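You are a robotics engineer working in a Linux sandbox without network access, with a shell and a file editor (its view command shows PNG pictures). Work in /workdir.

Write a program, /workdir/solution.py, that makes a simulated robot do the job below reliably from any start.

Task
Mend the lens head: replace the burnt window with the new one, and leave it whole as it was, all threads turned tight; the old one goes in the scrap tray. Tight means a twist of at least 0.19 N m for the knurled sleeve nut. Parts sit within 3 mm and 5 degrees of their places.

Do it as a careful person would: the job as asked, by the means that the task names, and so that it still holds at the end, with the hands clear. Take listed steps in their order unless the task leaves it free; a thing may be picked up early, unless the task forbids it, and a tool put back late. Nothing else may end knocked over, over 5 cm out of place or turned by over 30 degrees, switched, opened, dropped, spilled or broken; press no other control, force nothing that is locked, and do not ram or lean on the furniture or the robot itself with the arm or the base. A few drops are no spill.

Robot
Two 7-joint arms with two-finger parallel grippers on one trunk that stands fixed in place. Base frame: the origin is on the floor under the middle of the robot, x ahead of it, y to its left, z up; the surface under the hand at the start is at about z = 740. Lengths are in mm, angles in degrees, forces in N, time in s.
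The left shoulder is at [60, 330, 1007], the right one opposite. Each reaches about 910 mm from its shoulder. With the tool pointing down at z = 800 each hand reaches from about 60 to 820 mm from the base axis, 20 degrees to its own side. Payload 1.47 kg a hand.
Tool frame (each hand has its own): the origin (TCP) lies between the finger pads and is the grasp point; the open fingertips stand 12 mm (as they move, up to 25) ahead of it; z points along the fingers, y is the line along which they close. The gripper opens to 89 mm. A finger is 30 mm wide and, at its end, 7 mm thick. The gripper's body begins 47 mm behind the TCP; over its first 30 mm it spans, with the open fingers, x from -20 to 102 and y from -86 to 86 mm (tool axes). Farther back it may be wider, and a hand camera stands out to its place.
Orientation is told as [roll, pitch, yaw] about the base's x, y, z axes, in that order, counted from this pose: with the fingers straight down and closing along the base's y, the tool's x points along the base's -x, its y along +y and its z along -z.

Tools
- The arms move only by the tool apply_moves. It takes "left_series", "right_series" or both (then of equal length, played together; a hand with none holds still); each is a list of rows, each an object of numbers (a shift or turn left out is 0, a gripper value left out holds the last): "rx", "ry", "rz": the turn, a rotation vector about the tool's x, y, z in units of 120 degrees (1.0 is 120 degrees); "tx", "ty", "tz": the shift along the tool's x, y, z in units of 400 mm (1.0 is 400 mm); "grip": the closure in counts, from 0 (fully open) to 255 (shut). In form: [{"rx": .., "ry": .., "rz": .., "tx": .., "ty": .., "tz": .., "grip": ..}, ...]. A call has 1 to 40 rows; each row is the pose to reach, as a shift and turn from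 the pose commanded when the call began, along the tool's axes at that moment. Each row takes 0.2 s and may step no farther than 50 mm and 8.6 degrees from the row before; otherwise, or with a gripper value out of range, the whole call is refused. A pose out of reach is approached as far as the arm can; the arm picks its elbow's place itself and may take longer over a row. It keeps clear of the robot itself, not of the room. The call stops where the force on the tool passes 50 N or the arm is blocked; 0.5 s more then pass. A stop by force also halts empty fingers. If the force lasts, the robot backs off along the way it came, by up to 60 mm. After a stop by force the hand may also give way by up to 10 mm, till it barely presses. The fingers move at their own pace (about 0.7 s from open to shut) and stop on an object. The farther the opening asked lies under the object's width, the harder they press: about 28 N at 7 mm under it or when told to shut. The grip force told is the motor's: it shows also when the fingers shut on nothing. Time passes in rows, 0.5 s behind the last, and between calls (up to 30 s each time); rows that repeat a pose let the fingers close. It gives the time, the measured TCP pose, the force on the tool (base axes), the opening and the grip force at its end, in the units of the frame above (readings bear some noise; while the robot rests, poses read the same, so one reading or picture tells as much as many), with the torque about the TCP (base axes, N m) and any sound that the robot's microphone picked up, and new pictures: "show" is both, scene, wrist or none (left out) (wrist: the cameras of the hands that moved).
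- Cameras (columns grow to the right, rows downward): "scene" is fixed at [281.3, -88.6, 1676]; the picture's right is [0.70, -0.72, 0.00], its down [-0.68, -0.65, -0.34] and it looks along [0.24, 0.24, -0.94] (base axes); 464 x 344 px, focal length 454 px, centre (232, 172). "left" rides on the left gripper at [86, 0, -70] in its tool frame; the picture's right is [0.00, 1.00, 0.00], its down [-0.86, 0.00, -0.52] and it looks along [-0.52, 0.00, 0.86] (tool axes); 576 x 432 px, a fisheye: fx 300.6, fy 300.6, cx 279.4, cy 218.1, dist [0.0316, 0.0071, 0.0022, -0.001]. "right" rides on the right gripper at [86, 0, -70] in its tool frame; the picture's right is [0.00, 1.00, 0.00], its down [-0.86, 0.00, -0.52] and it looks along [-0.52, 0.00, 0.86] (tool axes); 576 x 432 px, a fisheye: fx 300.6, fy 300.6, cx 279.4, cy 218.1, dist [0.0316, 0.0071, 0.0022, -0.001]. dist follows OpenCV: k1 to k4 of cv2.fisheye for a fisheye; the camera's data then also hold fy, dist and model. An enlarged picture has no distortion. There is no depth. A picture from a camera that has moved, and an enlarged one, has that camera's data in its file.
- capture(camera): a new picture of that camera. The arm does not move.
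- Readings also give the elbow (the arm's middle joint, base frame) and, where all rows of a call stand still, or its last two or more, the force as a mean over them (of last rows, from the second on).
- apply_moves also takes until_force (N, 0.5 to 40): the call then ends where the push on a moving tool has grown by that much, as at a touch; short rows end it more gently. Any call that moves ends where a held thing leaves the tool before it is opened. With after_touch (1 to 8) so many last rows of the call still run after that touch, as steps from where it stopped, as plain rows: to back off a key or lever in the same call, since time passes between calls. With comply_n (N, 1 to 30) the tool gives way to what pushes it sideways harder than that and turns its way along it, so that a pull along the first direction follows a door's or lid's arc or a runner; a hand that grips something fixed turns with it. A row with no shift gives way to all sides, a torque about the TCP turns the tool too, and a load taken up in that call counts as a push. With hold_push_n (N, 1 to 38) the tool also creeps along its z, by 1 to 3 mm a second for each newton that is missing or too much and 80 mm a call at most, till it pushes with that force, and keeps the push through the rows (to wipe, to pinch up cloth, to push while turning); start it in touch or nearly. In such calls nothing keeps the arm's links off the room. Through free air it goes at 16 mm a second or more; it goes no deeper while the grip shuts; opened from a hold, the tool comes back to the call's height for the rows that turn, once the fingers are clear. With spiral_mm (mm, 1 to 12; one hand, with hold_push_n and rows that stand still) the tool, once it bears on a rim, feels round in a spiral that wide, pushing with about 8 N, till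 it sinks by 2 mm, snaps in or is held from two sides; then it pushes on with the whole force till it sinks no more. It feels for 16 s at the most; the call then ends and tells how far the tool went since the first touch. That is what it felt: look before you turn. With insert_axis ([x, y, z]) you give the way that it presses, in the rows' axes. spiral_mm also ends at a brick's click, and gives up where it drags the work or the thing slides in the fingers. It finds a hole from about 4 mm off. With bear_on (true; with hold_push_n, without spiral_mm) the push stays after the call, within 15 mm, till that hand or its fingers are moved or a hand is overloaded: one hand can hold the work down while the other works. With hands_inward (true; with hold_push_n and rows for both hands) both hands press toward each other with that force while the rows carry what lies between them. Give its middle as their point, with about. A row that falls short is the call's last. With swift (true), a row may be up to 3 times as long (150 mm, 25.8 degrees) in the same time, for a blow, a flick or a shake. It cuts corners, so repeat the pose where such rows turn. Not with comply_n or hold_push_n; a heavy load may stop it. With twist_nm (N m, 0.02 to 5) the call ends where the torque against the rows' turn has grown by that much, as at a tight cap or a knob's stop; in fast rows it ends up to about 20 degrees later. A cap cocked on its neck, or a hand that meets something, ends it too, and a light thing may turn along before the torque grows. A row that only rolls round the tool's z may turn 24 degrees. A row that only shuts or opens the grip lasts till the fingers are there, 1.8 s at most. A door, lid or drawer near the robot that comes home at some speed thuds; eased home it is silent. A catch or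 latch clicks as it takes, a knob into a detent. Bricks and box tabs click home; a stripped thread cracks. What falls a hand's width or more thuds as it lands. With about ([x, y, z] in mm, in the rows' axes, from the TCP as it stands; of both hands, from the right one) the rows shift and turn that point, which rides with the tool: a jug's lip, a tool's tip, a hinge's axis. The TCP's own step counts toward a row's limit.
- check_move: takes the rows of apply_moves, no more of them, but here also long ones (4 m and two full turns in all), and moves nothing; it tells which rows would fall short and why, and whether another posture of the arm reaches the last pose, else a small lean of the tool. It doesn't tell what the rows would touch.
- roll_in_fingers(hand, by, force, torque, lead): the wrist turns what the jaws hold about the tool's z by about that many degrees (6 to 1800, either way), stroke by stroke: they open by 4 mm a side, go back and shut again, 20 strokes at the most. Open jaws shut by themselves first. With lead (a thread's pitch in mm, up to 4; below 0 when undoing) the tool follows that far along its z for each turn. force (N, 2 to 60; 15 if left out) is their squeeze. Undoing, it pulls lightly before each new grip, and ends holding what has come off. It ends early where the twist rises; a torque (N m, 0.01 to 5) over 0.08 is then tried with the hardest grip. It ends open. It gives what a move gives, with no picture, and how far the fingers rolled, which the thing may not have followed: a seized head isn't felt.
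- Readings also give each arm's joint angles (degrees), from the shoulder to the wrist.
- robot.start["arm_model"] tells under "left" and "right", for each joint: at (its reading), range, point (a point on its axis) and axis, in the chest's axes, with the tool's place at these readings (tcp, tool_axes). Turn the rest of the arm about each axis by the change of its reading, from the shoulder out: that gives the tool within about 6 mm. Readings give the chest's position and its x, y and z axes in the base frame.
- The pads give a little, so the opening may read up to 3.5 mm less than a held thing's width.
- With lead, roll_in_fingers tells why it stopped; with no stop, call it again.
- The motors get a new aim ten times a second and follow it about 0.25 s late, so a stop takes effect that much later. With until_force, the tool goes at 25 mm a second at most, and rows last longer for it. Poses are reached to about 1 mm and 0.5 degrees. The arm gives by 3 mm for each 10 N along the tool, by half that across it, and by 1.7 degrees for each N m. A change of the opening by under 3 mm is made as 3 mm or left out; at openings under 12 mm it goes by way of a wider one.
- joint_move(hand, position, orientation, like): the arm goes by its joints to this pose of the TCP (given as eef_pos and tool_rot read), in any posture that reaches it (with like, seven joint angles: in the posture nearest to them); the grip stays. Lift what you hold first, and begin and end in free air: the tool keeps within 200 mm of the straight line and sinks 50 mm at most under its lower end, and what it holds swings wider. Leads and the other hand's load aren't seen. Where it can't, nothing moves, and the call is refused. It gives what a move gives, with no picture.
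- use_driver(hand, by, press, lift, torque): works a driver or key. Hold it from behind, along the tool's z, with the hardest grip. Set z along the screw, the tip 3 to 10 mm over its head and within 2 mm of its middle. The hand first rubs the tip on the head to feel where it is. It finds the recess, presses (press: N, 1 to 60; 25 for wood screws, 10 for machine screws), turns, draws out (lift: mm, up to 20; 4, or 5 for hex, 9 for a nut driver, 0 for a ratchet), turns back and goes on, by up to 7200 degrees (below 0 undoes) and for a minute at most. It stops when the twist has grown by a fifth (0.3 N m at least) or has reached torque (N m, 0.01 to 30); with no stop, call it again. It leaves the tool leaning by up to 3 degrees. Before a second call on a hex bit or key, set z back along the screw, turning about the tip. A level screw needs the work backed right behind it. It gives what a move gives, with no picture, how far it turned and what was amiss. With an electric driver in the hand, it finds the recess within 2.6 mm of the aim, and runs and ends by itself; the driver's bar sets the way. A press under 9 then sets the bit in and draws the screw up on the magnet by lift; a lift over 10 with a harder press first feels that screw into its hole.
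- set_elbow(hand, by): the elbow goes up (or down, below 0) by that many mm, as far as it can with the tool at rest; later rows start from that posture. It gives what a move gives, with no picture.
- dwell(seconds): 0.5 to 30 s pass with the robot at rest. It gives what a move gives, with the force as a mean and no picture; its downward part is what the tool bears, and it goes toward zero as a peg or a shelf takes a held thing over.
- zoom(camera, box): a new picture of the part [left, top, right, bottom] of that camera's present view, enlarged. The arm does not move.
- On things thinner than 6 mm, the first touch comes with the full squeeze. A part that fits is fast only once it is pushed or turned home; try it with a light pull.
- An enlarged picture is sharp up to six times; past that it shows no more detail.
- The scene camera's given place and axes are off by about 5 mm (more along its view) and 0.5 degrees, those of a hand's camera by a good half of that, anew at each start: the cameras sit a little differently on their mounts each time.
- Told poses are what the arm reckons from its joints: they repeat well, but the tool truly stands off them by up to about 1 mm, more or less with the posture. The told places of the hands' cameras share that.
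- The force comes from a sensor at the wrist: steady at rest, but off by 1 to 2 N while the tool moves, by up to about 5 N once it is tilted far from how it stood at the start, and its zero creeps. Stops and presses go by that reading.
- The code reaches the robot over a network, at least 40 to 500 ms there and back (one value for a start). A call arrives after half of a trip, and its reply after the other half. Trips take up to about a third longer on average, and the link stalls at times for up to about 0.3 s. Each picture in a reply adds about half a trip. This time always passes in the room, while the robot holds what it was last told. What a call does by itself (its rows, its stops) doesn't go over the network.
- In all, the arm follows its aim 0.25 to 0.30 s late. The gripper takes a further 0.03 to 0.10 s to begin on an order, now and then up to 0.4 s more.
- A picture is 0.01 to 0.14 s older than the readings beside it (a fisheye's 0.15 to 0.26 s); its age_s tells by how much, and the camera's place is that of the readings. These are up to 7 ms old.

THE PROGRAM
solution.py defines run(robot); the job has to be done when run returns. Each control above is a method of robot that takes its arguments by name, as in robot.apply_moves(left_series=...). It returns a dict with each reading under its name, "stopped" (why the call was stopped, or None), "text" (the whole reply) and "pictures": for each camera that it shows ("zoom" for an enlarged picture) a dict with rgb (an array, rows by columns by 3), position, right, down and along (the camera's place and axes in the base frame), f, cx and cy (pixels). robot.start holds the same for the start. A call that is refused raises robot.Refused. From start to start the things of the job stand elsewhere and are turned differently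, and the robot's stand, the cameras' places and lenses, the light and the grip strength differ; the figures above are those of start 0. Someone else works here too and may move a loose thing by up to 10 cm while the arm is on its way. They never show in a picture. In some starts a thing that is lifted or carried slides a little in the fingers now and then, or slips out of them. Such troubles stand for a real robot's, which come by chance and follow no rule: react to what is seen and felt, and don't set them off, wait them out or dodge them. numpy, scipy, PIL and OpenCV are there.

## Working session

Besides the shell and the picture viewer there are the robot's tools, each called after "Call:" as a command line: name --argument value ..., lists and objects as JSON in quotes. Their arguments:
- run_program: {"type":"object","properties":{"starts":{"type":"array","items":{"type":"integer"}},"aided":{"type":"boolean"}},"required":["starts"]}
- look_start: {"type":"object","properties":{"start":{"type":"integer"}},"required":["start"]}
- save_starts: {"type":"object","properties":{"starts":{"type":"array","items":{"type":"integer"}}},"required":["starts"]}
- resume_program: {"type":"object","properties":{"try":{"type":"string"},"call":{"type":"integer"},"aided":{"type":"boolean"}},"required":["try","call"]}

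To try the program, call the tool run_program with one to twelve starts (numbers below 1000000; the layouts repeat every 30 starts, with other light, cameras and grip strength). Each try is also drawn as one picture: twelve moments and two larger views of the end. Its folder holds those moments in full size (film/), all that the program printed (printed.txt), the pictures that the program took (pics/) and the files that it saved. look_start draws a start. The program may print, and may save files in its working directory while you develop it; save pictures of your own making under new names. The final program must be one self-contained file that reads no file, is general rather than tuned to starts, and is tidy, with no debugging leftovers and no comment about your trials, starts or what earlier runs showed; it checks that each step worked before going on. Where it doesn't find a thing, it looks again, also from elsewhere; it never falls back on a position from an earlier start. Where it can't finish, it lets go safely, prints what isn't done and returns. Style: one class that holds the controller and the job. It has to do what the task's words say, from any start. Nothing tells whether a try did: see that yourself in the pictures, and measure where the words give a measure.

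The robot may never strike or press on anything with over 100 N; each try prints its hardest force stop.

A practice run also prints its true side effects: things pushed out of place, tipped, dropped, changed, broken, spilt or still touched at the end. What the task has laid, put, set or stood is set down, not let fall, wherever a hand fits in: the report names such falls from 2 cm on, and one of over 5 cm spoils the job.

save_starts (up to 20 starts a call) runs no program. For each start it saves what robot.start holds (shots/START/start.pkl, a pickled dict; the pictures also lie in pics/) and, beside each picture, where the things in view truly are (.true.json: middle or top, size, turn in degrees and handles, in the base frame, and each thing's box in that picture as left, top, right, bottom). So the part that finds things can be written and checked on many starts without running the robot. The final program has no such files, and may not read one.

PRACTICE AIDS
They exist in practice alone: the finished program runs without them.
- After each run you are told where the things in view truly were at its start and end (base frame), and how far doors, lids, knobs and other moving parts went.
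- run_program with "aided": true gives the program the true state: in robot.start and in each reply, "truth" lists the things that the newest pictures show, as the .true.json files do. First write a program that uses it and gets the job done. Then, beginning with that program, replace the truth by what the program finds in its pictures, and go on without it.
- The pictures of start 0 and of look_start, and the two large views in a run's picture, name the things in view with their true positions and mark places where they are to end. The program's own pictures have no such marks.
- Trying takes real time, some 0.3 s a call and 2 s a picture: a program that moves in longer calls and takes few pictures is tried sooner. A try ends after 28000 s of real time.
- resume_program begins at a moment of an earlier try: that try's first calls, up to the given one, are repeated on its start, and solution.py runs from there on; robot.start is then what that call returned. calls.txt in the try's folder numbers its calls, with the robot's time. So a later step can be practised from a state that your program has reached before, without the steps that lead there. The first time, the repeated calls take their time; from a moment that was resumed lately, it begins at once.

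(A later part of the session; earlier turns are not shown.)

```bash
cd /workdir; sed -n 420,800p dev/mender.py
```

```text
                if shares[part] < max(shares.values()) - 0.1:
                    return False
        return True

    def recognise(self, view, guesses, reach, depth, lean=0.0, cover=(), least=GOOD_MATCH):
        """The best fit if both its edges and its colours bear it out, else None."""
        body = self.best_fit(view, guesses, reach, depth, lean, cover)
        return body if body.match > least and self.right_colours(view, body, cover) else None

    @staticmethod
    def clear(find):
        return find is not None and find.match > CLEAR_MATCH

    @staticmethod
    def better(find, rival, margin=0.0):
        """The first of two finds, unless its rival fits better by a margin; either may be None."""
        return rival if rival and (not find or rival.match > find.match + margin) else find

    def watch(self, hand, body, reach=10, lean=0.0, cover=()):
        """A body as an enlarged picture shows it now, or None. A faint match counts if nothing nearby fits better."""
        centre, extent = self.centre(body), self.model(body.parts).extent
        view = self.look(hand, centre, extent + reach)
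        near = self.recognise(view, [body], reach, max(reach, 10), lean, cover, FAINT_MATCH)
        if self.clear(near):
            return near
        view = self.look(hand, centre, extent + 30)
        least = max(self.fit(view, near, cover, lean).match + 0.04, FAINT_MATCH) if near else GOOD_MATCH
        guesses = [body, self.flipped(body)] if body.parts in self.loose else [body]
        return self.recognise(view, guesses, 30, 20, 3 * lean, cover, least) or near

    def identify(self, view, part, place, support, cover):
        """A part about this line of sight, however it is turned; the less likely a pose, the better it has to fit."""
        lying = 117 if part == 'nozzle' else 90
        found, merit, coloured = None, GOOD_MATCH, False
        for tilts, lean, handicap in ((0, 180), 0.5, 0), ((lying,), 9, 0.02), (range(15, 180, 15), 9, 0.08):
            if merit > 0.8 or len(tilts) > 2 and not coloured:
                break
            guesses = []
            for tilt in tilts:
                for yaw in np.linspace(0, 360, int(23 * np.sin(np.radians(tilt))) + 1, endpoint=False):
                    axis = turn(UP, yaw) @ turn((0, 1, 0), tilt) @ UP
                    under = self.hull(self.centred((part,), np.zeros(3), axis))[:, 2].min()
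                    guesses.append(self.centred((part,), self.along_sight(view, place, support - under), axis))
            rough = self.best_fit(view, guesses, 18, 16, 0.9 * lean, cover)
            coloured = coloured or self.right_colours(view, rough, cover)
            body = self.recognise(view, [rough, self.flipped(rough)], 5, 6, lean, cover, merit + handicap)
            if body:
                found, merit = body, body.match - handicap
        return found

    @staticmethod
    def cells(height):
        """A level grid, 3 mm fine, over all that the arms reach."""
        return (lattice((450, 600, 0), (3, 3, 1)) + (480, 0, height)).reshape(301, 401, 3)

    def floor_plan(self, view, height):
        """The picture laid flat on a level plane: the cells, their colours and which of them the picture shows."""
        cells = self.cells(height)
        shown = self.in_sight(view, cells.reshape(-1, 3), []).reshape(cells.shape[:2])
        return cells, sample(view.colour, self.project(view, cells)), shown

    @staticmethod
    def largest_patch(mask):
        mask = cv2.morphologyEx(mask.astype(np.uint8), cv2.MORPH_OPEN, np.ones((3, 3)))
        count, labels, stats, _ = cv2.connectedComponentsWithStats(mask)
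        return labels == 1 + stats[1:, cv2.CC_STAT_AREA].argmax() if count > 1 else mask > 0

    @staticmethod
    def depth_in(mask):
        """For each cell, how far it lies inside a region."""
        return 3 * cv2.distanceTransform(mask.astype(np.uint8), cv2.DIST_L2, 5)

    def map_board(self, view):
        """Adds to the map of the board and the bare table; what covers the table behind the board counts as a slope."""
        cells, colours, shown = self.floor_plan(view, self.board_height)
        self.teal |= self.largest_patch(tinted(colours, 'teal') & shown)
        wooden = tinted(colours, 'wood') & shown
        self.wood |= cv2.morphologyEx(wooden.astype(np.uint8), cv2.MORPH_OPEN, np.ones((5, 5)))
        if not self.teal.any():
            return False
        corners = cv2.boxPoints(cv2.minAreaRect(cv2.findNonZero(self.teal))).round().astype(np.int32)
        board = cv2.fillConvexPoly(np.zeros_like(self.teal), corners, 1)
        self.inland = self.depth_in(board) - self.depth_in(1 - board)
        self.board = cells[::2, ::2][board[::2, ::2] > 0]
        self.cluttered = self.depth_in(self.depth_in(1 - (board | self.wood)) < 36) < 36
        behind = self.cluttered & (cells[..., 0] > self.board[:, 0].mean())
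        rise = 6 * np.cumsum(behind, axis=0)
        self.backdrop = (cells + UP * (rise[..., None] - BOARD_THICKNESS))[behind & (rise < 270)][::7]
        return True

    def map_plate(self, view):
        """Notes how the plate under the head is turned."""
        shifts = lattice((6, 6, 0), (1, 1, 1))
        self.plate = max(range(0, 180, 2), key=lambda yaw: self.agreement(
            view, *self.rectangle(self.head + UP * PLATE[2], PLATE, yaw), shifts, 1.0).max())

    def map_tray(self, view, cover=()):
        """Notes the middle of the tray's floor and the way of its long side, if the view shows the tray."""
        height = self.board_height + TRAY[2]
        cells, colours, shown = self.floor_plan(view, height)
        patch = self.largest_patch(tinted(colours, 'yellow') & shown)
        if not 600 < patch.sum() < 2400:
            return False
        middle, _, yaw = cv2.minAreaRect(cells[patch][:, :2].astype(np.float32))
        rim, shifts, fits = np.r_[middle, height], lattice((21, 21, 0), (1.5, 1.5, 1)), []
        for way in (yaw + lattice((6,), (3,)) + (0, 90)).ravel():
            points, tangents = self.rectangle(rim, TRAY, way)
            seen = self.in_sight(view, points, cover)
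            scores = self.agreement(view, points[seen], tangents[seen], shifts, 1.0)
            fits.append((scores.max(), way, shifts[scores.argmax()]))
        score, way, shift = max(fits, key=lambda fit: fit[0])
        if score > 0.35:
            self.tray = Record(floor=rim + shift - UP * (TRAY[2] - TRAY_FLOOR), yaw=way)
        return score > 0.35

    def sweep(self, view, parts):
        """The three places on the board at which these parts, standing upright, fit a view best."""
        places = self.cells(self.board_height)[self.inland > 0]
        tiles = np.round(places[:, 0] / 60) * 100 + np.round(places[:, 1] / 60)
        scores = np.zeros(len(places))
        for tile in np.unique(tiles):
            middle = places[tiles == tile].mean(0)
            contour = self.contour(view, self.body(parts, middle), thin=4)
            if len(contour[0]) > 50:
                scores[tiles == tile] = self.agreement(view, *contour, places[tiles == tile] - middle, 1.2)
        return self.peaks(places, scores, 3, 0.1)

    @staticmethod
    def peaks(places, merit, count, least):
        """The places of highest merit that lie well apart."""
        best, merit = [], merit.copy()
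        while len(best) < count and merit.max() > least:
            best.append(places[merit.argmax()])
            merit[apart(places, best[-1]) < 35] = 0
        return best

    def likely_places(self, view, part):
        """Places on the board's plane, best first, behind which a small thing of this part's colour shows."""
        cells, colours, shown = self.floor_plan(view, self.board_height)
        shown[shown] = self.in_sight(view, cells[shown], self.known_bodies())
        shown = cv2.erode(shown.astype(np.uint8), np.ones((3, 3))) > 0

        def spread(values, mm):
            return cv2.GaussianBlur(values.astype(np.float32), (0, 0), mm / 3)

        grain = sample(view.grain[0], self.project(view, cells)) * shown[..., None]
        roundness = spread(np.linalg.norm(grain, axis=2), 12) - np.linalg.norm(spread(grain, 12), axis=2)
        merit = spread(tinted(colours, TELLTALE[part]) & shown, 10) * roundness * ~self.cluttered
        on_plate = self.ground(self.along_sight(view, cells, self.board_height + PLATE[2]), 8) > self.board_height
        merit[on_plate | (self.inland < -10)] *= 0.3
        return self.peaks(cells.reshape(-1, 3), merit.ravel(), 6, 0.003)

    def ground(self, points, margin=0.0):
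        """The height of the plate, the board or the table under each point, with the first two grown by a margin."""
        index = (points - self.cells(0)[0, 0])[..., :2] / 3 + 0.5
        index = np.clip(index, 0, np.subtract(self.inland.shape, 1)).astype(int)
        on_board = self.inland[index[..., 0], index[..., 1]] > -margin
        offsets = (points - self.head) @ turn(UP, self.plate)
        on_plate = np.all(abs(offsets[..., :2]) < np.divide(PLATE[:2], 2) + margin, axis=-1)
        return self.board_height + np.where(on_plate, PLATE[2], np.where(on_board, 0, -BOARD_THICKNESS))

    def on_ground(self, body):
        """Whether a body neither hangs in the air nor sinks into the ground."""
        points = self.hull(body)
        return (points[:, 2] - self.ground(points, 8)).min() < 9 and (points[:, 2] - self.ground(points, -8)).min() > -8

    def in_tray(self, body):
        if self.tray is None:
            return False
        offset = (self.centre(body) - self.tray.floor) @ turn(UP, self.tray.yaw)
        inside = np.all(abs(offset[:2]) < np.divide(TRAY[:2], 2) - 12)
        return bool(inside and self.hull(body)[:, 2].min() < self.tray.floor[2] + 8)

    # ------------------------------------------------------------------ motion

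    def call(self, control, **arguments):
        reply = getattr(self.robot, control)(**arguments)
        self.readings.update(reply)
        return reply

    def pose(self, hand):
        rotation = Rotation.from_euler('xyz', self.readings[hand + '_tool_rot'], degrees=True).as_matrix() @ DOWNWARD
        return np.array(self.readings[hand + '_eef_pos'], float), rotation

    def gap(self, hand):
        return self.readings[hand + '_finger_gap']

    def wound(self, hand):
        """The last joint's angle, counted in the sense of a turn about the tool's z."""
        return -SIDE[hand] * self.readings[hand + '_joint angles'][6]

    def play(self, hand, rows, **stop):
        """Runs rows; tells whether the stop that was asked for ended them. Any other stop is a trouble."""
        stopped = self.call('apply_moves', **{hand + '_series': rows}, **stop)['stopped']
        if stopped and not (stop and ('as much as was asked' in stopped or 'torque grew' in stopped)):
            raise RuntimeError(f'the {hand} hand was stopped: {stopped}')
        return bool(stopped)

    def rows(self, hand, poses):
        position, rotation = self.pose(hand)
        rows, spin = [], np.zeros(3)
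        for place, turned in poses:
            vector = Rotation.from_matrix(rotation.T @ turned).as_rotvec(degrees=True)
            spin = min(vector, vector - 360 * unit(vector), key=lambda choice: np.linalg.norm(choice - spin))
            values = (*(place - position) @ rotation / 400, *spin / 120)
            rows.append({key: float(value) for key, value in zip(('tx', 'ty', 'tz', 'rx', 'ry', 'rz'), values)})
        return rows

    def move(self, hand, position, rotation=None, pace=None, **stop):
        """Goes straight to a pose at pace mm a row, more gently with a load."""
        start, held = self.pose(hand)
        swing = Rotation.from_matrix(held.T @ (held if rotation is None else rotation)).as_rotvec(degrees=True)
        pace = pace or (22 if self.load else 42)
        count = int(np.clip(np.ceil(max(np.linalg.norm(position - start) / pace, np.linalg.norm(swing) / 8)), 1, 39))
        rows = self.rows(hand, [(start + (position - start) * k / count, held @ turn(swing, k / count))
                                for k in range(1, count + 1)])
        return self.play(hand, rows + rows[-1:], **stop)

    def settle(self, hand, position, rotation):
        """Corrects the pose in small moves till it is met closely."""
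        for _ in range(3):
            miss = position - self.pose(hand)[0]
            if np.hypot(*miss[:2]) < 0.8 and abs(miss[2]) < 1.2:
                return
            self.move(hand, position, rotation, pace=10)
        if np.linalg.norm(position - self.pose(hand)[0]) > 2.5:
            raise RuntimeError(f'the {hand} hand does not reach its pose')

    def roll(self, hand, degrees, advance=0.0, pace=23.5, **stop):
        """Turns the tool about its z, advancing along it."""
        count = int(np.clip(np.ceil(abs(degrees) / pace), 1, 39))
        rows = [{'rz': float(degrees * k / count / 120), 'tz': float(advance * k / count / 400)}
                for k in range(1, count + 1)]
        return self.play(hand, rows + rows[-1:], **stop)

    def open_to(self, hand, gap):
        if abs(self.gap(hand) - gap) > 2:
            self.play(hand, [{'grip': counts(gap)}])

    def shut_on(self, hand, width):
        self.play(hand, [{'grip': 255}])
        self.grip = self.gap(hand)
        if not width - 4.5 < self.grip < width + 3:
            raise RuntimeError(f'the fingers shut to {self.grip} mm, not on a part of {width:.0f} mm')

    def easy_yaw(self, hand):
        """The yaw in which a hand works by preference; it changes with each trouble, to give a fresh view."""
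        return EASY_YAW[hand] + SIDE[hand] * (0, 30, 15, 45)[len(self.troubles) % 4]

    def home(self, hand):
        return attitude(self.easy_yaw(hand))

    def roll_for(self, hand, position, rotation):
        """The turn of the plumb tool that leads to a pose within the last joint's range, and that joint's angle."""
        here, held = self.pose(hand)
        bearing, wound = heading(here - SHOULDER[hand]), self.wound(hand)
        if held[2, 2] > -0.98:
            wound += wrap(bearing - yaw_of(held) + 180 - wound)
        swung = wound + wrap(heading(position - SHOULDER[hand]) - bearing)
        shortest = wrap(yaw_of(held) - yaw_of(rotation))
        if abs(shortest) < 20 and abs(swung + shortest) < 190:
            return shortest, swung + shortest
        return wrap(swung + shortest) - swung, wrap(swung + shortest)

    def known_bodies(self):
        bodies = list(self.loose.values())
        return bodies if self.head is None else [self.body(self.stack, self.head), *bodies]

    def obstacles(self, but=()):
        """Points on everything known that stands on the table, but for these parts."""
        clouds = [self.board]
        for body in self.known_bodies():
            points, _, _, index = self.skin(body)
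            clouds.append(points[np.isin(index, [k for k, part in enumerate(body.parts) if part not in but])][::3])
        if self.head is not None:
            cells = np.pad(lattice((PLATE[0] / 2, PLATE[1] / 2), (5, 5)), ((0, 0), (0, 1)))
            clouds.append(self.head + UP * PLATE[2] + cells @ turn(UP, self.plate).T)
        if self.tray is not None:
            for inset in (-6, 2, 10):
                size = np.subtract(TRAY[:2], inset)
                clouds.append(self.rectangle(self.tray.floor + UP * (TRAY[2] - TRAY_FLOOR), size, self.tray.yaw)[0])
        return np.vstack(clouds)

    def clearance(self, obstacles, position, rotation, gap, tip):
        """The least distance of the gripper and wrist from obstacles that rise above the fingertips; below 0 inside."""
        lowest = position[2] + tip * rotation[2, 2] - 15 * abs(rotation[2, 0])
        local = (obstacles[obstacles[:, 2] > lowest - 0.5] - position) @ rotation
        boxes = [*self.finger_boxes(gap, tip), ((-20, -86, -77), (102, 86, -47)), ((-45, -86, -150), (115, 86, -77)),
                 ((-55, -55, -330), (55, 55, -150))]
        outside = np.array([np.maximum(low - local, local - high) for low, high in np.array(boxes)])
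        return (np.linalg.norm(np.maximum(outside, 0), axis=2) + np.minimum(outside.max(2), 0)).min(initial=99)

    def route(self, hand, position, rotation):
        """The legs to a pose, each as (position, rotation, roll): up, round, across above everything, and down.

        A load is carried so high that it clears everything even if it slides to the very fingertips.
        """
        here, held = self.pose(hand)
        if apart(position, here) < 12 and Rotation.from_matrix(held.T @ rotation).magnitude() < 0.25:
            return [(position, rotation, 0)]
        headroom = 47.0
        if self.load:
            hanging = max(-(self.hull(self.load) @ turned[2]).min() for turned in (held, rotation))
            headroom = max(headroom, hanging + WAIST[self.load.parts[0]] + 14)
        height = headroom + (self.board_height + 170 if self.head is None else self.obstacles()[:, 2].max())
        above = np.r_[here[:2], max(here[2], height)]
        legs = [(above, held, 0)] if here[2] < height - 3 else []
        roll = self.roll_for(hand, position, rotation)[0]
        if abs(roll) > 45:
            if held[2, 2] > -0.99:
                held = attitude(yaw_of(held))
                legs.append((above, held, 0))
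            legs.append((above, held @ turn(UP, roll), roll))
        if position[2] < height - 3:
            legs.append((np.r_[position[:2], height], rotation, 0))
        return legs + [(position, rotation, 0)]

    def reaches(self, hand, position, rotation):
        self.use(hand)
        poses = []
        for place, turned, roll in self.route(hand, position, rotation):
            poses += [(place, turned @ turn(UP, -roll * k / 4)) for k in ((3, 2, 1, 0) if roll else (0,))]
        return 'fall short' not in self.robot.check_move(**{hand + '_series': self.rows(hand, poses)})['text']

    def follow(self, hand, position, rotation):
        """Goes along the route to a pose; tells whether the hand got there."""
        for place, turned, roll in self.route(hand, position, rotation):
            if roll:
                self.roll(hand, roll)
            else:
                self.move(hand, place, turned)
            if apart(place, position) < 1 and np.linalg.norm(place - self.pose(hand)[0]) > 8:
                return False
        return True

    def travel(self, hand, position, rotation):
        """Goes to a pose over the top of everything; an arm that falls short tries again with its elbow up."""
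        self.use(hand)
        if not self.follow(hand, position, rotation):
            self.call('set_elbow', hand=hand, by=150)
            if not self.follow(hand, position, rotation):
                raise RuntimeError(f'the {hand} hand does not reach its pose')

    def retire(self, hand):
        """Takes a hand up and out to its own side; an arm that is wound up awkwardly is set right by its joints."""
        rest, yaw = [330.0, 380.0 * SIDE[hand], float(self.board_height + 310)], 50 * SIDE[hand]
        arrived = self.follow(hand, np.array(rest), attitude(yaw))
        if not arrived or abs(np.subtract(self.readings[hand + '_joint angles'], REST_POSTURE)).max() > 45:
            self.call('joint_move', hand=hand, position=rest, orientation=[0, 0, yaw], like=REST_POSTURE)

    def use(self, hand):
        """Leaves the room over the board to one hand."""
        if self.hand not in (None, hand):
            self.retire(self.hand)
        self.hand = hand

    def hands_for(self, point):
        """The hands that reach a point: the right one first, unless it has to stretch."""
        stretch = {hand: apart(point, SHOULDER[hand]) for hand in SIDE}
        hands = sorted(SIDE, key=lambda hand: (stretch[hand] > 660, hand != 'right'))
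        return [hand for hand in hands if stretch[hand] < 730]

    # ------------------------------------------------------------------ finding things

    def find_head(self):
        """Looks over the table, from one place after another, till the head is seen."""
        self.head = None
        for x, y in (440, -40), (440, -230), (420, 130), (560, -60), (320, -40):
            self.travel('right', np.array([x, y, self.board_height + 290]), attitude(-15))
            wide = self.look('right')
            if not self.map_board(wide):
                continue
            for parts in dict.fromkeys([self.stack, *map(self.chain, ('neck', 'new', 'nozzle', 'nut'))]):
                for place in self.sweep(wide, parts):
                    seen = self.watch('right', self.body(parts, place), 15)
                    if seen and abs(seen.foot[2] - self.board_height) < 25:
                        self.head = seen.foot
                        return self.map_plate(wide)
        raise RuntimeError('the lens head is not to be seen')

    def circle_head(self, hand):
```

```bash
cd /workdir; sed -n 800,1130p dev/mender.py
```

```text
    def circle_head(self, hand):
        """Views the head all round the tool's z, corrects its place and the camera's, and gives the views' scatter."""
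        self.travel(hand, self.head + UP * 185, self.home(hand))
        sightings, design = [], []
        for k in range(3):
            if k:
                self.roll(hand, -105 * SIDE[hand])
            seen = self.watch(hand, self.body(self.stack, self.head), 18, lean=0.3)
            if not seen:
                raise RuntimeError('the lens head is not where it was')
            sightings.append(seen.foot)
            design.append(np.hstack([np.eye(2), -self.pose(hand)[1][:2, :2]]))
        sightings, design = np.array(sightings), np.vstack(design)
        solution = np.linalg.lstsq(design, sightings[:, :2].ravel(), rcond=None)[0]
        self.mount[hand][:2] = np.clip(self.mount[hand][:2] + solution[2:], -12, 12)
        self.head = np.r_[solution[:2], sightings[:, 2].mean()]
        return abs(design @ solution - sightings[:, :2].ravel()).max()

    def calibrate(self, hand):
        """Finds how the hand's camera really sits on its mount."""
        if all(self.circle_head(hand) > allowed for allowed in (0.8, 1.2, 1.6)):
            raise RuntimeError('the lens head does not stand still')
        if not self.calibrated:
            self.board_height = self.feel_height(hand)
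        self.mount[hand][2] += self.head[2] - self.board_height
        self.head[2] = self.board_height
        self.calibrated.add(hand)

    def feel_height(self, hand):
        """The height of the head's foot, from a light touch on the top of the nut."""
        nut_top = self.hull(self.seated(('nut',)))[:, 2].max()
        self.settle(hand, np.r_[self.head[:2], nut_top + 65], self.pose(hand)[1])
        self.open_to(hand, 38)
        tip = fingertip(self.gap(hand))
        self.move(hand, np.r_[self.head[:2], nut_top + tip + 14], pace=8, until_force=4)
        touched = self.move(hand, np.r_[self.head[:2], nut_top + tip - 14], pace=2, until_force=3)
        felt = self.pose(hand)[0][2] - tip
        self.move(hand, np.r_[self.head[:2], nut_top + 65])
        if not touched or abs(felt - nut_top) > 12:
            raise RuntimeError('the top of the nut was not felt')
        return self.head[2] + felt - nut_top

    def inspect(self, hand):
        """Looks at the head from above: where it stands, and which part is uppermost and how that sits."""
        for again in False, True:
            self.travel(hand, self.head + UP * 195, self.home(hand))
            view = self.look(hand, self.head + UP * 90, 72)
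            whole = self.body(self.chain('nut'), self.head)
            base = self.recognise(view, [self.body(('body',), self.head)], 14, 8, cover=[whole])
            if base:
                self.head = self.along_sight(view, base.foot, self.head[2])
            if base or again:
                break
            self.find_head()
            self.head[2] = self.board_height
        self.loose.pop(self.askew, None)
        self.askew, self.top = None, self.uppermost(view)
        part, = self.top.parts
        offset = self.top.foot - self.seated((part,)).foot
        play = THREAD_LENGTH + 2 if part == 'nut' else 0
        sits = np.hypot(*offset[:2]) < 7 and offset[2] < play + 2.5 and angle_between(self.top.axis, UP) < 4
        self.stack = self.chain(part)
        self.forget(self.stack)
        if not sits and part != 'neck':
            self.stack, self.askew = self.stack[:-1], (part,)
            self.loose[self.askew] = self.top

    def uppermost(self, view):
        """The part on top of the head, on its seat or not. One that is thought to lie elsewhere has to show clearly."""
        found = None
        for part in self.chain('nut')[:0:-1]:
            seat, cover = self.seated((part,)), self.enclosed(part)
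            top = self.better(self.recognise(view, [seat], 3, 0, 0.3, cover),
                              self.recognise(view, [seat], 10, 12, 9, cover), 0.04)
            if self.place_of(part) and not self.clear(top):
                continue
            if part != 'neck' and not self.clear(top):
                support = seat.foot + UP * (25 if part == 'nut' else 2)
                place = support + UP * self.model(seat.parts).height * 0.6
                top = self.better(top, self.identify(view, part, place, support[2], []), 0.08)
            if top and self.centre(top)[2] > self.centre(seat)[2] - 3:
                found = self.better(found, top, 0.2)
            if self.clear(found):
                break
        if not found:
            raise RuntimeError('what sits on the head is not to be made out')
        return found

    def enclosed(self, part):
        """What a part on the head has inside it."""
        return [self.body(self.chain('nozzle'), self.head)] if part == 'nut' else []

    def survey(self, wanted):
        """Looks over the board, from more and more places, till the tray and the wanted parts are clearly seen."""
        earlier = {parts[-1]: body for parts, body in self.loose.items() if parts[-1] in wanted}
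        self.forget(wanted)
        self.tray = None
        stands = [(-10, 0, 0), (30, -170, -25), (30, 170, 25), (-110, -60, 0), (-20, 0, 180),
                  (-60, -300, -40), (-60, 300, 55)]
        for number, (x, y, yaw) in enumerate(stands):
            hand = 'left' if y > 100 else 'right'
            position, rotation = self.head + (x, y, 270), attitude(yaw + (self.easy_yaw(hand) - EASY_YAW[hand]) / 2)
            if number and not self.reaches(hand, position, rotation):
                continue
            self.travel(hand, position, rotation)
            wide = self.look(hand)
            self.map_board(wide)
            if number == 0:
                self.map_plate(wide)
            if self.tray is None:
                self.map_tray(wide)
            for part in sorted(wanted, key=lambda part: part not in earlier):
                if not self.clear(self.place_of(part)):
                    self.spot(hand, wide, part, earlier.get(part) if number == 0 else None)
            if self.tray and all(self.clear(self.place_of(part)) for part in wanted):
                return

    def spot(self, hand, wide, part, earlier):
        """Searches one view for a part, first where it was last known to be, and notes the best find so far."""
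        best = self.place_of(part)
        self.forget((part,))
        others, places = self.known_bodies(), self.likely_places(wide, part)
        for place in [self.centre(earlier), *places] if earlier else places:
            place = self.along_sight(wide, place, self.board_height + 20)
            view = self.look(hand, place, 62)
            body = self.identify(view, part, place, self.ground(place), others)
            if body and part in PAIR:
                body = self.paired(view, body, others)
            if not (body and self.on_ground(body) and self.hands_for(body.foot)):
                continue
            rivals = [other for other in others if not set(other.parts) & set(body.parts)]
            if all(np.linalg.norm(self.centre(body) - self.centre(other)) > 8 for other in rivals):
                if self.clear(body) or self.ground(body.foot, 20) >= self.board_height:
                    best = self.better(best, body)
                if self.clear(best):
                    break
        if best:
            self.forget(best.parts)
            self.loose[best.parts] = best

    def paired(self, view, body, others):
        """The ring or the nozzle together with the other one, if the view shows them joined; else the part alone."""
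        foot = body.foot - body.axis * (RISE['ring'] if body.parts == ('nozzle',) else 0)
        cover = [other for other in others if other.parts[0] not in PAIR]
        least = max(body.match - 0.15, GOOD_MATCH)
        pair = self.recognise(view, [self.body(PAIR, foot, body.axis)], 2, 3, 3, cover, least)
        return pair if pair and self.on_ground(pair) else body

    def forget(self, parts):
        self.loose = {key: body for key, body in self.loose.items() if not set(key) & set(parts)}

    def place_of(self, part):
        """The loose body that a part belongs to, if it is known."""
        return next((body for parts, body in self.loose.items() if part in parts), None)

    def take_stock(self):
        """Finds out anew where everything is."""
        if self.head is None or not self.calibrated:
            self.find_head()
            self.calibrate('right')
        self.inspect('right')
        placed = self.stack + (self.askew or ()) + (('burnt',) if self.scrapped else ())
        self.survey([part for part in ('nut', 'nozzle', 'ring', 'new', 'burnt') if part not in placed])

    # ------------------------------------------------------------------ handling

    def held(self, hand, rotation=None):
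        """The load in the base frame, or as it would hang about the TCP in another rotation."""
        position, rotation = self.pose(hand) if rotation is None else (np.zeros(3), rotation)
        return self.body(self.load.parts, position + rotation @ self.load.foot, rotation @ self.load.axis)

    def note_load(self, hand, body):
        position, rotation = self.pose(hand)
        self.load = self.body(body.parts, (body.foot - position) @ rotation, body.axis @ rotation)

    def check_load(self, hand):
        """Sees how the load sits in the fingers now."""
        body = self.watch(hand, self.held(hand), 6, lean=9)
        if not body:
            raise RuntimeError(f'the {NAME[self.load.parts[0]]} is not in the fingers as it was')
        self.note_load(hand, body)

    def grip_place(self, body, grasp):
        """Where the TCP goes to take a body, so that the fingers stay off the ground at the pick and the set-down."""
        middle = self.centre(body) if grasp.endwise else body.foot + body.axis * WAIST[body.parts[0]]
        around, tip = (self.hull(body) - middle) @ grasp.rotation, fingertip(grasp.width)
        spots = np.insert(lattice((15, 15), (0.5, 0.5)) + (0, tip - 15), 1, 0, axis=1)
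        merit = np.minimum(np.minimum(15 - abs(spots[:, 0]), tip - spots[:, 2]), grasp.depth)
        merit += 0.01 * (spots[:, 2] - abs(spots[:, 0] - grasp.aside))
        for down in -grasp.rotation[2], -attitude(0, grasp.final_pitch)[2]:
            merit[15 * abs(down[0]) + tip * down[2] - spots @ down > (around @ down).max() - 2.8] -= 100
        return middle - grasp.rotation @ spots[merit.argmax()]

    def approaches(self, hand, body):
        """The ways to take a body, each with the pitch in which to set it down again and the tilt that is then left."""
        tilt = angle_between(body.axis, UP)
        if min(tilt, 180 - tilt) < 8:
            yaws = [(self.easy_yaw(hand) + step, False) for step in range(0, 360, 10)]
        else:
            yaws = [(heading(body.axis) + step + skew, step % 180 > 0)
                    for step in (0, 180, 90, 270)[:4 if abs(tilt - 90) < 8 else 2] for skew in (0, -4, 4)]
        for yaw, endwise in yaws:
            yield yaw, endwise, 0, 0, tilt
            for pitch in () if tilt < 20 or endwise else (0, -25, 65):
                axis = body.axis @ attitude(yaw, pitch)
                left, final_pitch = min((angle_between(attitude(0, final) @ axis, UP), final)
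                                        for final in range(-25, 66, 5))
                if final_pitch != pitch and (left < 55 or abs(left - 90) < 10 and tilt > 150):
                    yield yaw, endwise, pitch, final_pitch, left

    def plan_grasp(self, hand, body):
        """The clearest way within reach to take a body and bring it nearest to upright."""
        model, obstacles, grasps = self.model(body.parts), self.obstacles(body.parts), []
        for yaw, endwise, pitch, final_pitch, tilt in self.approaches(hand, body):
            for depth, aside, unease in (12, 0, 0), (4, 0, 24), (8, -7, 30), (8, 7, 30):
                grasp = Record(rotation=attitude(yaw, pitch), final_pitch=final_pitch, endwise=endwise, depth=depth,
                               aside=aside, width=model.height if endwise else 2 * model.radius)
                position = self.grip_place(body, grasp)
                rotation, tip = grasp.rotation, fingertip(grasp.width)
                cost = 0.6 * tilt + 0.25 * abs(pitch) + unease + 0.05 * abs(wrap(yaw - self.easy_yaw(hand)))
                cost += 0.5 * max(abs(self.roll_for(hand, position, rotation)[1]) - 150, 0)
                cost += 2 * max(12 - self.clearance(self.backdrop, position, rotation, grasp.width + 16, 25), 0)
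                room = 15
                for slack in (8, 16):
                    opening = grasp.width + slack
                    room = min(room, self.clearance(obstacles, position, rotation, opening, tip))
                    if room > 1.5:
                        grasps.append(Record(**vars(grasp), opening=opening, cost=cost + 60 / room + 16 - slack))
        beyond, barred = [], [line for place, line in self.foiled if apart(place, self.centre(body)) < 12]
        for grasp in sorted(grasps, key=lambda grasp: grasp.cost):
            if any(abs(line @ grasp.rotation[:, 1]) > 0.95 for line in barred):
                continue
            if not any(np.allclose(grasp.rotation, rotation, atol=0.15) for rotation in beyond):
                if self.reaches(hand, self.grip_place(body, grasp), grasp.rotation):
                    return grasp
                beyond.append(grasp.rotation)
        return None

    def behold(self, hand, body, cover=()):
        """A body as it lies now, even if it is loose and has tipped over."""
        seen = self.watch(hand, body, 12, 5, cover)
        if not seen and body.parts in self.loose and len(body.parts) == 1:
            place, support = self.centre(body), self.hull(body)[:, 2].min()
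            others = [other for other in self.known_bodies() if other.parts != body.parts]
            seen = self.identify(self.look(hand, place, 62), body.parts[0], place, support, others)
        if not seen:
            raise RuntimeError(f'the {NAME[body.parts[0]]} is not where it was')
        points = self.hull(seen)
        seen.foot[2] += np.clip((self.ground(points, -8) - points[:, 2]).max(), 0, 4)
        return seen

    def line_up(self, hand, body):
        """Brings the open fingers over a body till it is seen at rest; gives the grasp and the body as it lies."""
        for _ in range(4):
            grasp = self.plan_grasp(hand, body)
            if not grasp:
                raise RuntimeError(f'the {hand} hand finds no way to take the {NAME[body.parts[0]]}')
            planned, cover = body, self.enclosed(body.parts[-1]) if body.parts[-1] in self.stack else []
            for looks in range(4):
                hover = self.grip_place(body, grasp) + UP * (np.ptp(self.hull(body)[:, 2]) + (20 if cover else 10))
                if not looks or np.linalg.norm(hover - self.pose(hand)[0]) > 2.5:
                    self.travel(hand, hover, grasp.rotation)
                self.open_to(hand, grasp.opening)
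                before, body = body, self.behold(hand, body, cover)
                if apart(body.foot, planned.foot) > 7 or angle_between(body.axis, planned.axis) > 4:
                    break
                if looks and np.linalg.norm(body.foot - before.foot) < 1:
                    return grasp, body
        raise RuntimeError(f'the {NAME[body.parts[0]]} does not keep still')

    def close_in(self, hand, body, grasp):
        """Lowers the open fingers round a body and shuts them on it. A barred closing line is not tried again."""
        position, rotation = self.grip_place(body, grasp), self.pose(hand)[1]
        if self.move(hand, position, pace=5, until_force=5):
            self.foiled.append((self.centre(body), rotation[:, 1]))
            raise RuntimeError(f'the fingers met something on the way to the {NAME[body.parts[0]]}')
        self.settle(hand, position, rotation)
        self.shut_on(hand, grasp.width)

    def draw_off(self, hand, body, rise=8):
        """Lifts a gripped body without ever pulling hard; tells whether it came."""
        position = self.pose(hand)[0]
        goal = position + UP * rise
        self.note_load(hand, body)
        while self.move(hand, goal, pace=3, until_force=8):
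            if self.pose(hand)[0][2] < position[2] + 1.5:
                self.load = None
                return False
            position = self.pose(hand)[0]
            goal[:2] = position[:2]
        self.loose.pop(body.parts, None)
        if body.parts == self.askew:
            self.askew = None
        self.stack = tuple(part for part in self.stack if part not in body.parts)
        return True

    def pick(self, hand, body):
        if hand not in self.calibrated:
            self.calibrate(hand)
        grasp, body = self.line_up(hand, body)
        self.close_in(hand, body, grasp)
        if not self.draw_off(hand, body):
            raise RuntimeError(f'the {NAME[body.parts[0]]} is stuck')
        return grasp

    def squared(self, rotation):
        """The rotation near this one that holds a nearly upright load quite upright."""
        axis = rotation @ self.load.axis
        tilt = angle_between(axis, UP)
        if 0.8 < tilt < 35 and rotation[2, 2] < -0.95:
            return turn(unit(np.cross(axis, UP)), tilt) @ rotation
        return rotation

    def resting(self, hand, place, rotation):
        """Where the TCP is when the load, in this rotation, rests on a place."""
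        hanging = self.held(hand, rotation)
        return place - np.r_[self.centre(hanging)[:2], self.hull(hanging)[:, 2].min()]

    def free_place(self, hand, pitch):
        """A bare place near the head, and a rotation in which the hand has room there, also to tip up a lying load."""
        obstacles = np.vstack([self.obstacles(), self.backdrop])
        standing = np.vstack([obstacles[obstacles[:, 2] > self.board_height + 12][::2], *self.blocked])
        places = self.cells(self.board_height)[::3, ::3][self.inland[::3, ::3] > 38]
        room = np.array([apart(standing, place).min() for place in places])
        cost = apart(places, self.head) + 0.3 * (places - self.head)[:, 0] + 3 * np.maximum(65 - room, 0)
        cost += 0.5 * np.maximum(apart(places, SHOULDER['right']) - 480, 0) + 1000 * (room < 42)
        for body in self.loose.values():
            cost += 2 * np.maximum(150 - apart(places, self.centre(body)), 0) * (body.axis[2] < 0.98)
        yaw, gap = self.easy_yaw(hand) if pitch <= 0 else 100 * SIDE[hand], self.gap(hand)
        for _ in range(12):
            place = places[cost.argmin()]
```

```bash
cd /workdir; sed -n 1130,1460p dev/mender.py
```

```text
            place = places[cost.argmin()]
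            if cost.min() > 1000:
                break
            cost[apart(places, place) < 35] = np.inf
            for step in 0, 30, 60, -30, 90, -60, 120, 150, 180, 210:
                rotation = attitude(yaw + step * SIDE[hand], pitch)
                poses, axis = [(self.resting(hand, place, rotation), rotation)], rotation @ self.load.axis
                if abs(axis[2]) < 0.5:
                    poses.append((place + UP * 35, attitude(heading(-axis))))
                roomy = all(self.clearance(obstacles, *pose, gap + 16, fingertip(gap)) > 14 for pose in poses)
                if roomy and self.reaches(hand, *poses[0]):
                    return place, rotation
        raise RuntimeError('there is no free place on the board')

    def set_down(self, hand, place, rotation, doubt=5):
        """Lowers the load on a place till it touches, lets go and rises."""
        rotation = self.squared(rotation)
        position = self.resting(hand, place, rotation)
        self.travel(hand, position + UP * (doubt + 28), rotation)
        touched = self.move(hand, position + UP * doubt, pace=5, until_force=5)
        if touched and self.pose(hand)[0][2] > position[2] + doubt + 6:
            self.blocked.append(place + UP * 20)
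            self.move(hand, position + UP * (doubt + 45))
            raise RuntimeError('something is in the way where the part was to go')
        if not touched and not self.move(hand, position - UP * (doubt + 3), pace=2, until_force=3.5):
            raise RuntimeError('the part touched nothing where it was to go')
        body = self.held(hand)
        self.let_go(hand)
        self.loose[body.parts] = body

    def let_go(self, hand):
        """Opens the fingers and draws them up clear of what they held."""
        rise = np.ptp(self.hull(self.held(hand))[:, 2]) + 14 if self.load else 60
        self.open_to(hand, min(self.gap(hand) + 15, 88))
        self.load = None
        self.move(hand, self.pose(hand)[0] + UP * rise, pace=15)

    def park(self, hand, pitch=0):
        """Sets the load down on a free place and sees how it came to rest."""
        parts = self.load.parts
        place, rotation = self.free_place(hand, pitch)
        self.travel(hand, self.resting(hand, place, rotation) + UP * 34, rotation)
        self.check_load(hand)
        self.set_down(hand, place, rotation)
        self.loose[parts] = self.behold(hand, self.loose[parts])

    def taker(self, body):
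        """The hand that can take a body, if there is one."""
        return next((hand for hand in self.hands_for(body.foot) if self.plan_grasp(hand, body)), None)

    def make_room(self, body):
        """Puts by the parts that lie on a body or keep the fingers from it; gives the hand that can then take it."""
        centre = self.centre(body)
        for other in sorted(self.loose.values(), key=lambda other: apart(self.centre(other), centre)):
            distance = apart(self.centre(other), centre)
            if other.parts == body.parts or self.in_tray(other) or distance > 140:
                continue
            if distance < 35 and self.centre(other)[2] > centre[2] or not self.taker(body):
                hand = self.taker(other)
                if hand:
                    self.park(hand, self.pick(hand, other).final_pitch)
        hand = self.taker(body)
        if not hand:
            if body.parts in self.loose and body.parts != self.askew:
                self.drag_clear(self.hands_for(body.foot)[0], body)
            raise RuntimeError(f'no hand found a way to take the {NAME[body.parts[0]]} where it lay')
        return hand

    def drag_clear(self, hand, body):
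        """Draws a body a little way into the open, with the fingertips on its top; never toward an edge nearby."""
        points, obstacles = self.hull(body), np.vstack([self.obstacles(body.parts), self.backdrop])
        standing = obstacles[obstacles[:, 2] > points[:, 2].min() + 6]
        position = points[points[:, 2] > points[:, 2].max() - 2].mean(0) + UP * fingertip(10)
        shifts = [35 * turn(UP, way)[:, 0] for way in range(0, 360, 15)]
        shifts = [shift for shift in shifts if self.ground(position + shift, -25) >= self.board_height
                  or apart(position + shift, self.head) < apart(position, self.head) - 12]
        rotations = [attitude(self.easy_yaw(hand) + step) for step in range(0, 360, 15)]
        room = [min(self.clearance(obstacles, position, rotation, 10, 35), 15) for rotation in rotations]
        if not shifts or max(room) < 3:
            return
        self.travel(hand, position + UP * 25, rotations[np.argmax(room)])
        self.open_to(hand, 10)
        if self.move(hand, position - UP * 6, pace=2, until_force=2):
            shift = max(shifts, key=lambda shift: apart(standing, self.centre(body) + shift).min())
            self.move(hand, self.pose(hand)[0] + shift, pace=2, hold_push_n=4)
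        self.move(hand, self.pose(hand)[0] + UP * 40, pace=10)

    def put_by(self, body):
        """Moves a body to a free place on the board, tipping it toward upright on the way."""
        hand = self.make_room(body)
        self.park(hand, self.pick(hand, body).final_pitch)

    # ------------------------------------------------------------------ the job

    def unscrew(self):
        """Turns the nut off its thread and puts it by. If it binds at the thread's start, it is turned on a little."""
        hand = 'right'
        grasp, nut = self.line_up(hand, self.top)
        seat, tip = self.seated(('nut',)).foot[2], self.hull(self.seated(('nozzle',)))[:, 2].max()
        self.tight = False
        self.roll(hand, STROKE / 2 - self.wound(hand))
        self.close_in(hand, nut, grasp)
        undone = nut.foot[2] - seat
        for _ in range(14):
            if self.screw(hand, -STROKE, twist_nm=0.15 if undone > THREAD_LENGTH / 2 else 1):
                self.regrip(hand, 0, grasp)
                self.screw(hand, 90, twist_nm=0.15)
            else:
                undone = min(undone + STROKE / 360 * THREAD_PITCH, THREAD_LENGTH)
                nut.foot = np.r_[self.pose(hand)[0][:2], seat + undone]
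                if undone > THREAD_LENGTH - 0.6 and self.draw_off(hand, nut, tip + 12 - nut.foot[2]):
                    return self.park(hand)
            self.regrip(hand, STROKE / 2, grasp)
        raise RuntimeError('the sleeve nut does not come off')

    def screw(self, hand, degrees, press=0.0, **options):
        """Turns the gripped nut, following its thread; tells whether the twist ended the turn."""
        return self.roll(hand, degrees, degrees / 360 * THREAD_PITCH + press, **options)

    def regrip(self, hand, wound, grasp):
        """Takes the nut anew with the wrist turned back, at the place to which the last grip has drawn the hand."""
        position = self.pose(hand)[0]
        self.open_to(hand, grasp.width + 11)
        position[2] = self.pose(hand)[0][2]
        self.roll(hand, wound - self.wound(hand))
        self.settle(hand, position, attitude(yaw_of(self.pose(hand)[1])))
        self.shut_on(hand, grasp.width)

    def screw_tight(self):
        """Turns the nut down its thread till the twist shows that it is tight."""
        hand = 'right'
        grasp, nut = self.line_up(hand, self.top)
        remaining = (nut.foot[2] - self.seated(('nut',)).foot[2]) * 360 / THREAD_PITCH
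        self.roll(hand, -STROKE / 2 - self.wound(hand))
        zero = self.twist(hand)
        self.close_in(hand, nut, grasp)
        for stroke in range(9):
            if stroke:
                self.regrip(hand, -STROKE / 2, grasp)
            remaining -= STROKE
            if self.screw(hand, STROKE, 0 if stroke else 0.8, pace=23.5 if remaining > 180 else 8, twist_nm=0.15):
                break
        for _ in range(40):
            if self.twist(hand) - zero > TIGHT:
                self.tight = True
                break
            if self.wound(hand) > STROKE / 2 + 10:
                self.regrip(hand, STROKE / 4, grasp)
            self.roll(hand, 2)
        self.let_go(hand)
        self.inspect(hand)
        proud = self.top.parts == ('nut',) and self.top.foot[2] > self.seated(('nut',)).foot[2] + THREAD_LENGTH / 2
        if not self.tight or self.stack[-1] != 'nut' or proud:
            self.tight = False
            if proud:
                self.unscrew()
            raise RuntimeError('the sleeve nut did not run down tight')

    def twist(self, hand):
        """The torque that resists a tightening turn."""
        return -float(np.dot(self.readings[hand + '_ft_torque'], self.pose(hand)[1][:, 2]))

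    def scrap(self):
        """Carries the burnt window to the tray and sets it down there."""
        if self.tray is None:
            raise RuntimeError('the scrap tray is not to be seen')
        body = self.place_of('burnt') or self.seated(('burnt',))
        hand = min(SIDE, key=lambda hand: apart(self.tray.floor, SHOULDER[hand]))
        if body.parts in self.loose:
            self.make_room(body)
            if body.axis[2] < 0.98 or hand not in self.hands_for(body.foot) or not self.plan_grasp(hand, body):
                return self.put_by(body)
        self.pick(hand, body)
        for _ in range(4):
            expected = self.tray.floor
            self.travel(hand, self.resting(hand, expected + UP * 75, self.home(hand)), self.home(hand))
            if not self.map_tray(self.look(hand), [self.held(hand)]):
                raise RuntimeError('the scrap tray is not where it was')
            if apart(self.tray.floor, expected) < 4:
                break
        self.check_load(hand)
        self.set_down(hand, self.tray.floor, self.home(hand))
        self.move(hand, self.pose(hand)[0] + UP * 50)
        body = self.watch(hand, self.loose[('burnt',)], lean=5)
        if not (body and self.map_tray(self.look(hand)) and self.in_tray(body)):
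            raise RuntimeError('the burnt window is not seen in the tray')
        self.loose[body.parts], self.scrapped = body, True

    def split(self, pair):
        """Takes the nozzle off a ring on which it may not sit rightly."""
        self.forget(PAIR)
        self.loose[('ring',)] = self.body(('ring',), pair.foot, pair.axis)
        self.loose[('nozzle',)] = self.body(('nozzle',), pair.foot + pair.axis * RISE['ring'], pair.axis)
        self.put_by(self.loose[('nozzle',)])

    def fit_on(self, part):
        """Fetches a part and lowers it onto its seat on the head."""
        body = self.place_of(part)
        if not body:
            raise RuntimeError(f'the {NAME[part]} is not to be found')
        if body.parts == PAIR and (4 < angle_between(body.axis, UP) < 45 or self.troubles_with('ring')):
            return self.split(body)
        if body.axis[2] < 0.98:
            return self.put_by(body)
        hand = self.make_room(body)
        if part == 'new':
            self.window = part
        self.pick(hand, body)
        for _ in range(3):
            if self.lower_onto_head(hand):
                break
        else:
            raise RuntimeError(f'the {NAME[part]} does not go onto its seat')
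        self.let_go(hand)
        self.stack = self.chain(body.parts[-1])
        self.inspect(hand)
        if self.stack[-1] != body.parts[-1]:
            raise RuntimeError(f'the {NAME[part]} does not sit in its place')

    def lower_onto_head(self, hand):
        """Lines the load up over the head by sight and lowers it by touch; tells whether it reached its seat."""
        stack, rotation = self.body(self.stack, self.head), self.home(hand)
        above = self.hull(stack)[:, 2].max() + 12
        for _ in range(4):
            rotation = self.squared(rotation)
            self.travel(hand, np.r_[self.head[:2], above] - rotation @ self.load.foot, rotation)
            self.check_load(hand)
            stack = self.watch(hand, stack, 12, 0.3, [self.held(hand)])
            if not stack:
                raise RuntimeError('the lens head is not where it was')
            self.head = np.r_[stack.foot[:2], np.clip(stack.foot[2], self.board_height - 3, self.board_height + 3)]
            if apart(self.held(hand).foot, stack.foot) < 2 and angle_between(self.held(hand).axis, UP) < 1.5:
                break
        seat = self.seated(self.load.parts).foot + UP * (THREAD_LENGTH if self.load.parts == ('nut',) else 0)
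        position = seat - self.pose(hand)[1] @ self.load.foot
        hover = position + UP * (above - 8 - seat[2])
        self.settle(hand, hover, rotation)
        home = position[2] + (3 if self.load.parts == ('nut',) else 2)
        self.move(hand, position - UP * 4, pace=2.5, until_force=4)
        if self.pose(hand)[0][2] >= home:
            self.call('apply_moves', **{hand + '_series': [{'tz': 0.0}] * 2}, hold_push_n=6, spiral_mm=4)
        if self.pose(hand)[0][2] < home:
            return True
        self.move(hand, hover, pace=5)
        return False

    def troubles_with(self, part):
        return sum(NAME[part] in text for text in self.troubles)

    def next_step(self):
        """Does the one thing that the state of the work calls for; tells whether any was left."""
        top, burnt = self.stack[-1], self.place_of('burnt')
        if burnt and self.in_tray(burnt) and not self.scrapped:
            self.scrapped, self.fell_in = self.fell_in or not self.taker(burnt), True
        if self.askew:
            self.put_by(self.loose[self.askew])
            self.inspect('right')
        elif 'burnt' in self.stack and top == 'nut':
            self.unscrew()
        elif 'burnt' in self.stack and top != 'burnt':
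            self.put_by(self.seated(self.stack[3:]))
        elif top == 'burnt' or burnt and not self.scrapped and (self.tight or self.troubles_with('burnt') < 3):
            self.scrap()
        elif top != 'nut':
            self.fit_on({'neck': 'new', 'new': 'ring', 'ring': 'nozzle', 'nozzle': 'nut'}[top])
        elif not self.tight:
            self.screw_tight()
        elif not self.scrapped:
            raise RuntimeError('the burnt window is not to be found')
        else:
            return False
        return True

    def empty_hand(self):
        """Sets down what the working hand still holds, and opens it. A load that has sunk in it may rest already."""
        hand = self.hand
        if hand is None:
            return
        self.call('dwell', seconds=1)
        if self.load and self.gap(hand) < self.grip - 4:
            self.load.foot[2] += 15
            if self.gap(hand) < 8 or self.move(hand, self.pose(hand)[0] - UP * 5, pace=2, until_force=3):
                self.load = None
        if self.load:
            self.set_down(hand, *self.free_place(hand, 0), doubt=22)
        else:
            if self.readings[hand + '_finger_force'] > 5:
                self.open_to(hand, min(self.gap(hand) + 15, 88))
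            position = self.pose(hand)[0]
            self.move(hand, np.r_[position[:2], max(position[2], self.board_height + 200)], pace=20)
            self.open_to(hand, 70)

    def run(self):
        sure = False
        for _ in range(60):
            try:
                if not sure:
                    self.empty_hand()
                    for hand in SIDE:
                        self.retire(hand)
                    self.take_stock()
                    sure = True
                if not self.next_step():
                    break
            except Exception as trouble:
                print('Taking stock again:', trouble)
                sure = False
                self.troubles.append(str(trouble))
                if len(self.troubles) > 20 or self.troubles[-4:].count(str(trouble)) == 4:
                    break
        self.finish()

    def finish(self):
        """Clears the hands and tells what, if anything, is not done."""
        for step in self.empty_hand, lambda: self.retire(self.hand or 'right'):
            try:
                step()
            except Exception as trouble:
                print('While clearing the hands:', trouble)
        goals = {'the burnt window is not in the scrap tray': self.scrapped,
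                 'the new window is not in the head': 'new' in self.stack,
                 'the head is not whole': self.stack[-1] == 'nut',
                 'the sleeve nut is not tightened on the new window': self.tight}
        undone = [text for text, done in goals.items() if not done]
        print('Not done: ' + '; '.join(undone) if undone else 'The lens head is mended.')


def run(robot):
    Mender(robot).run()
```

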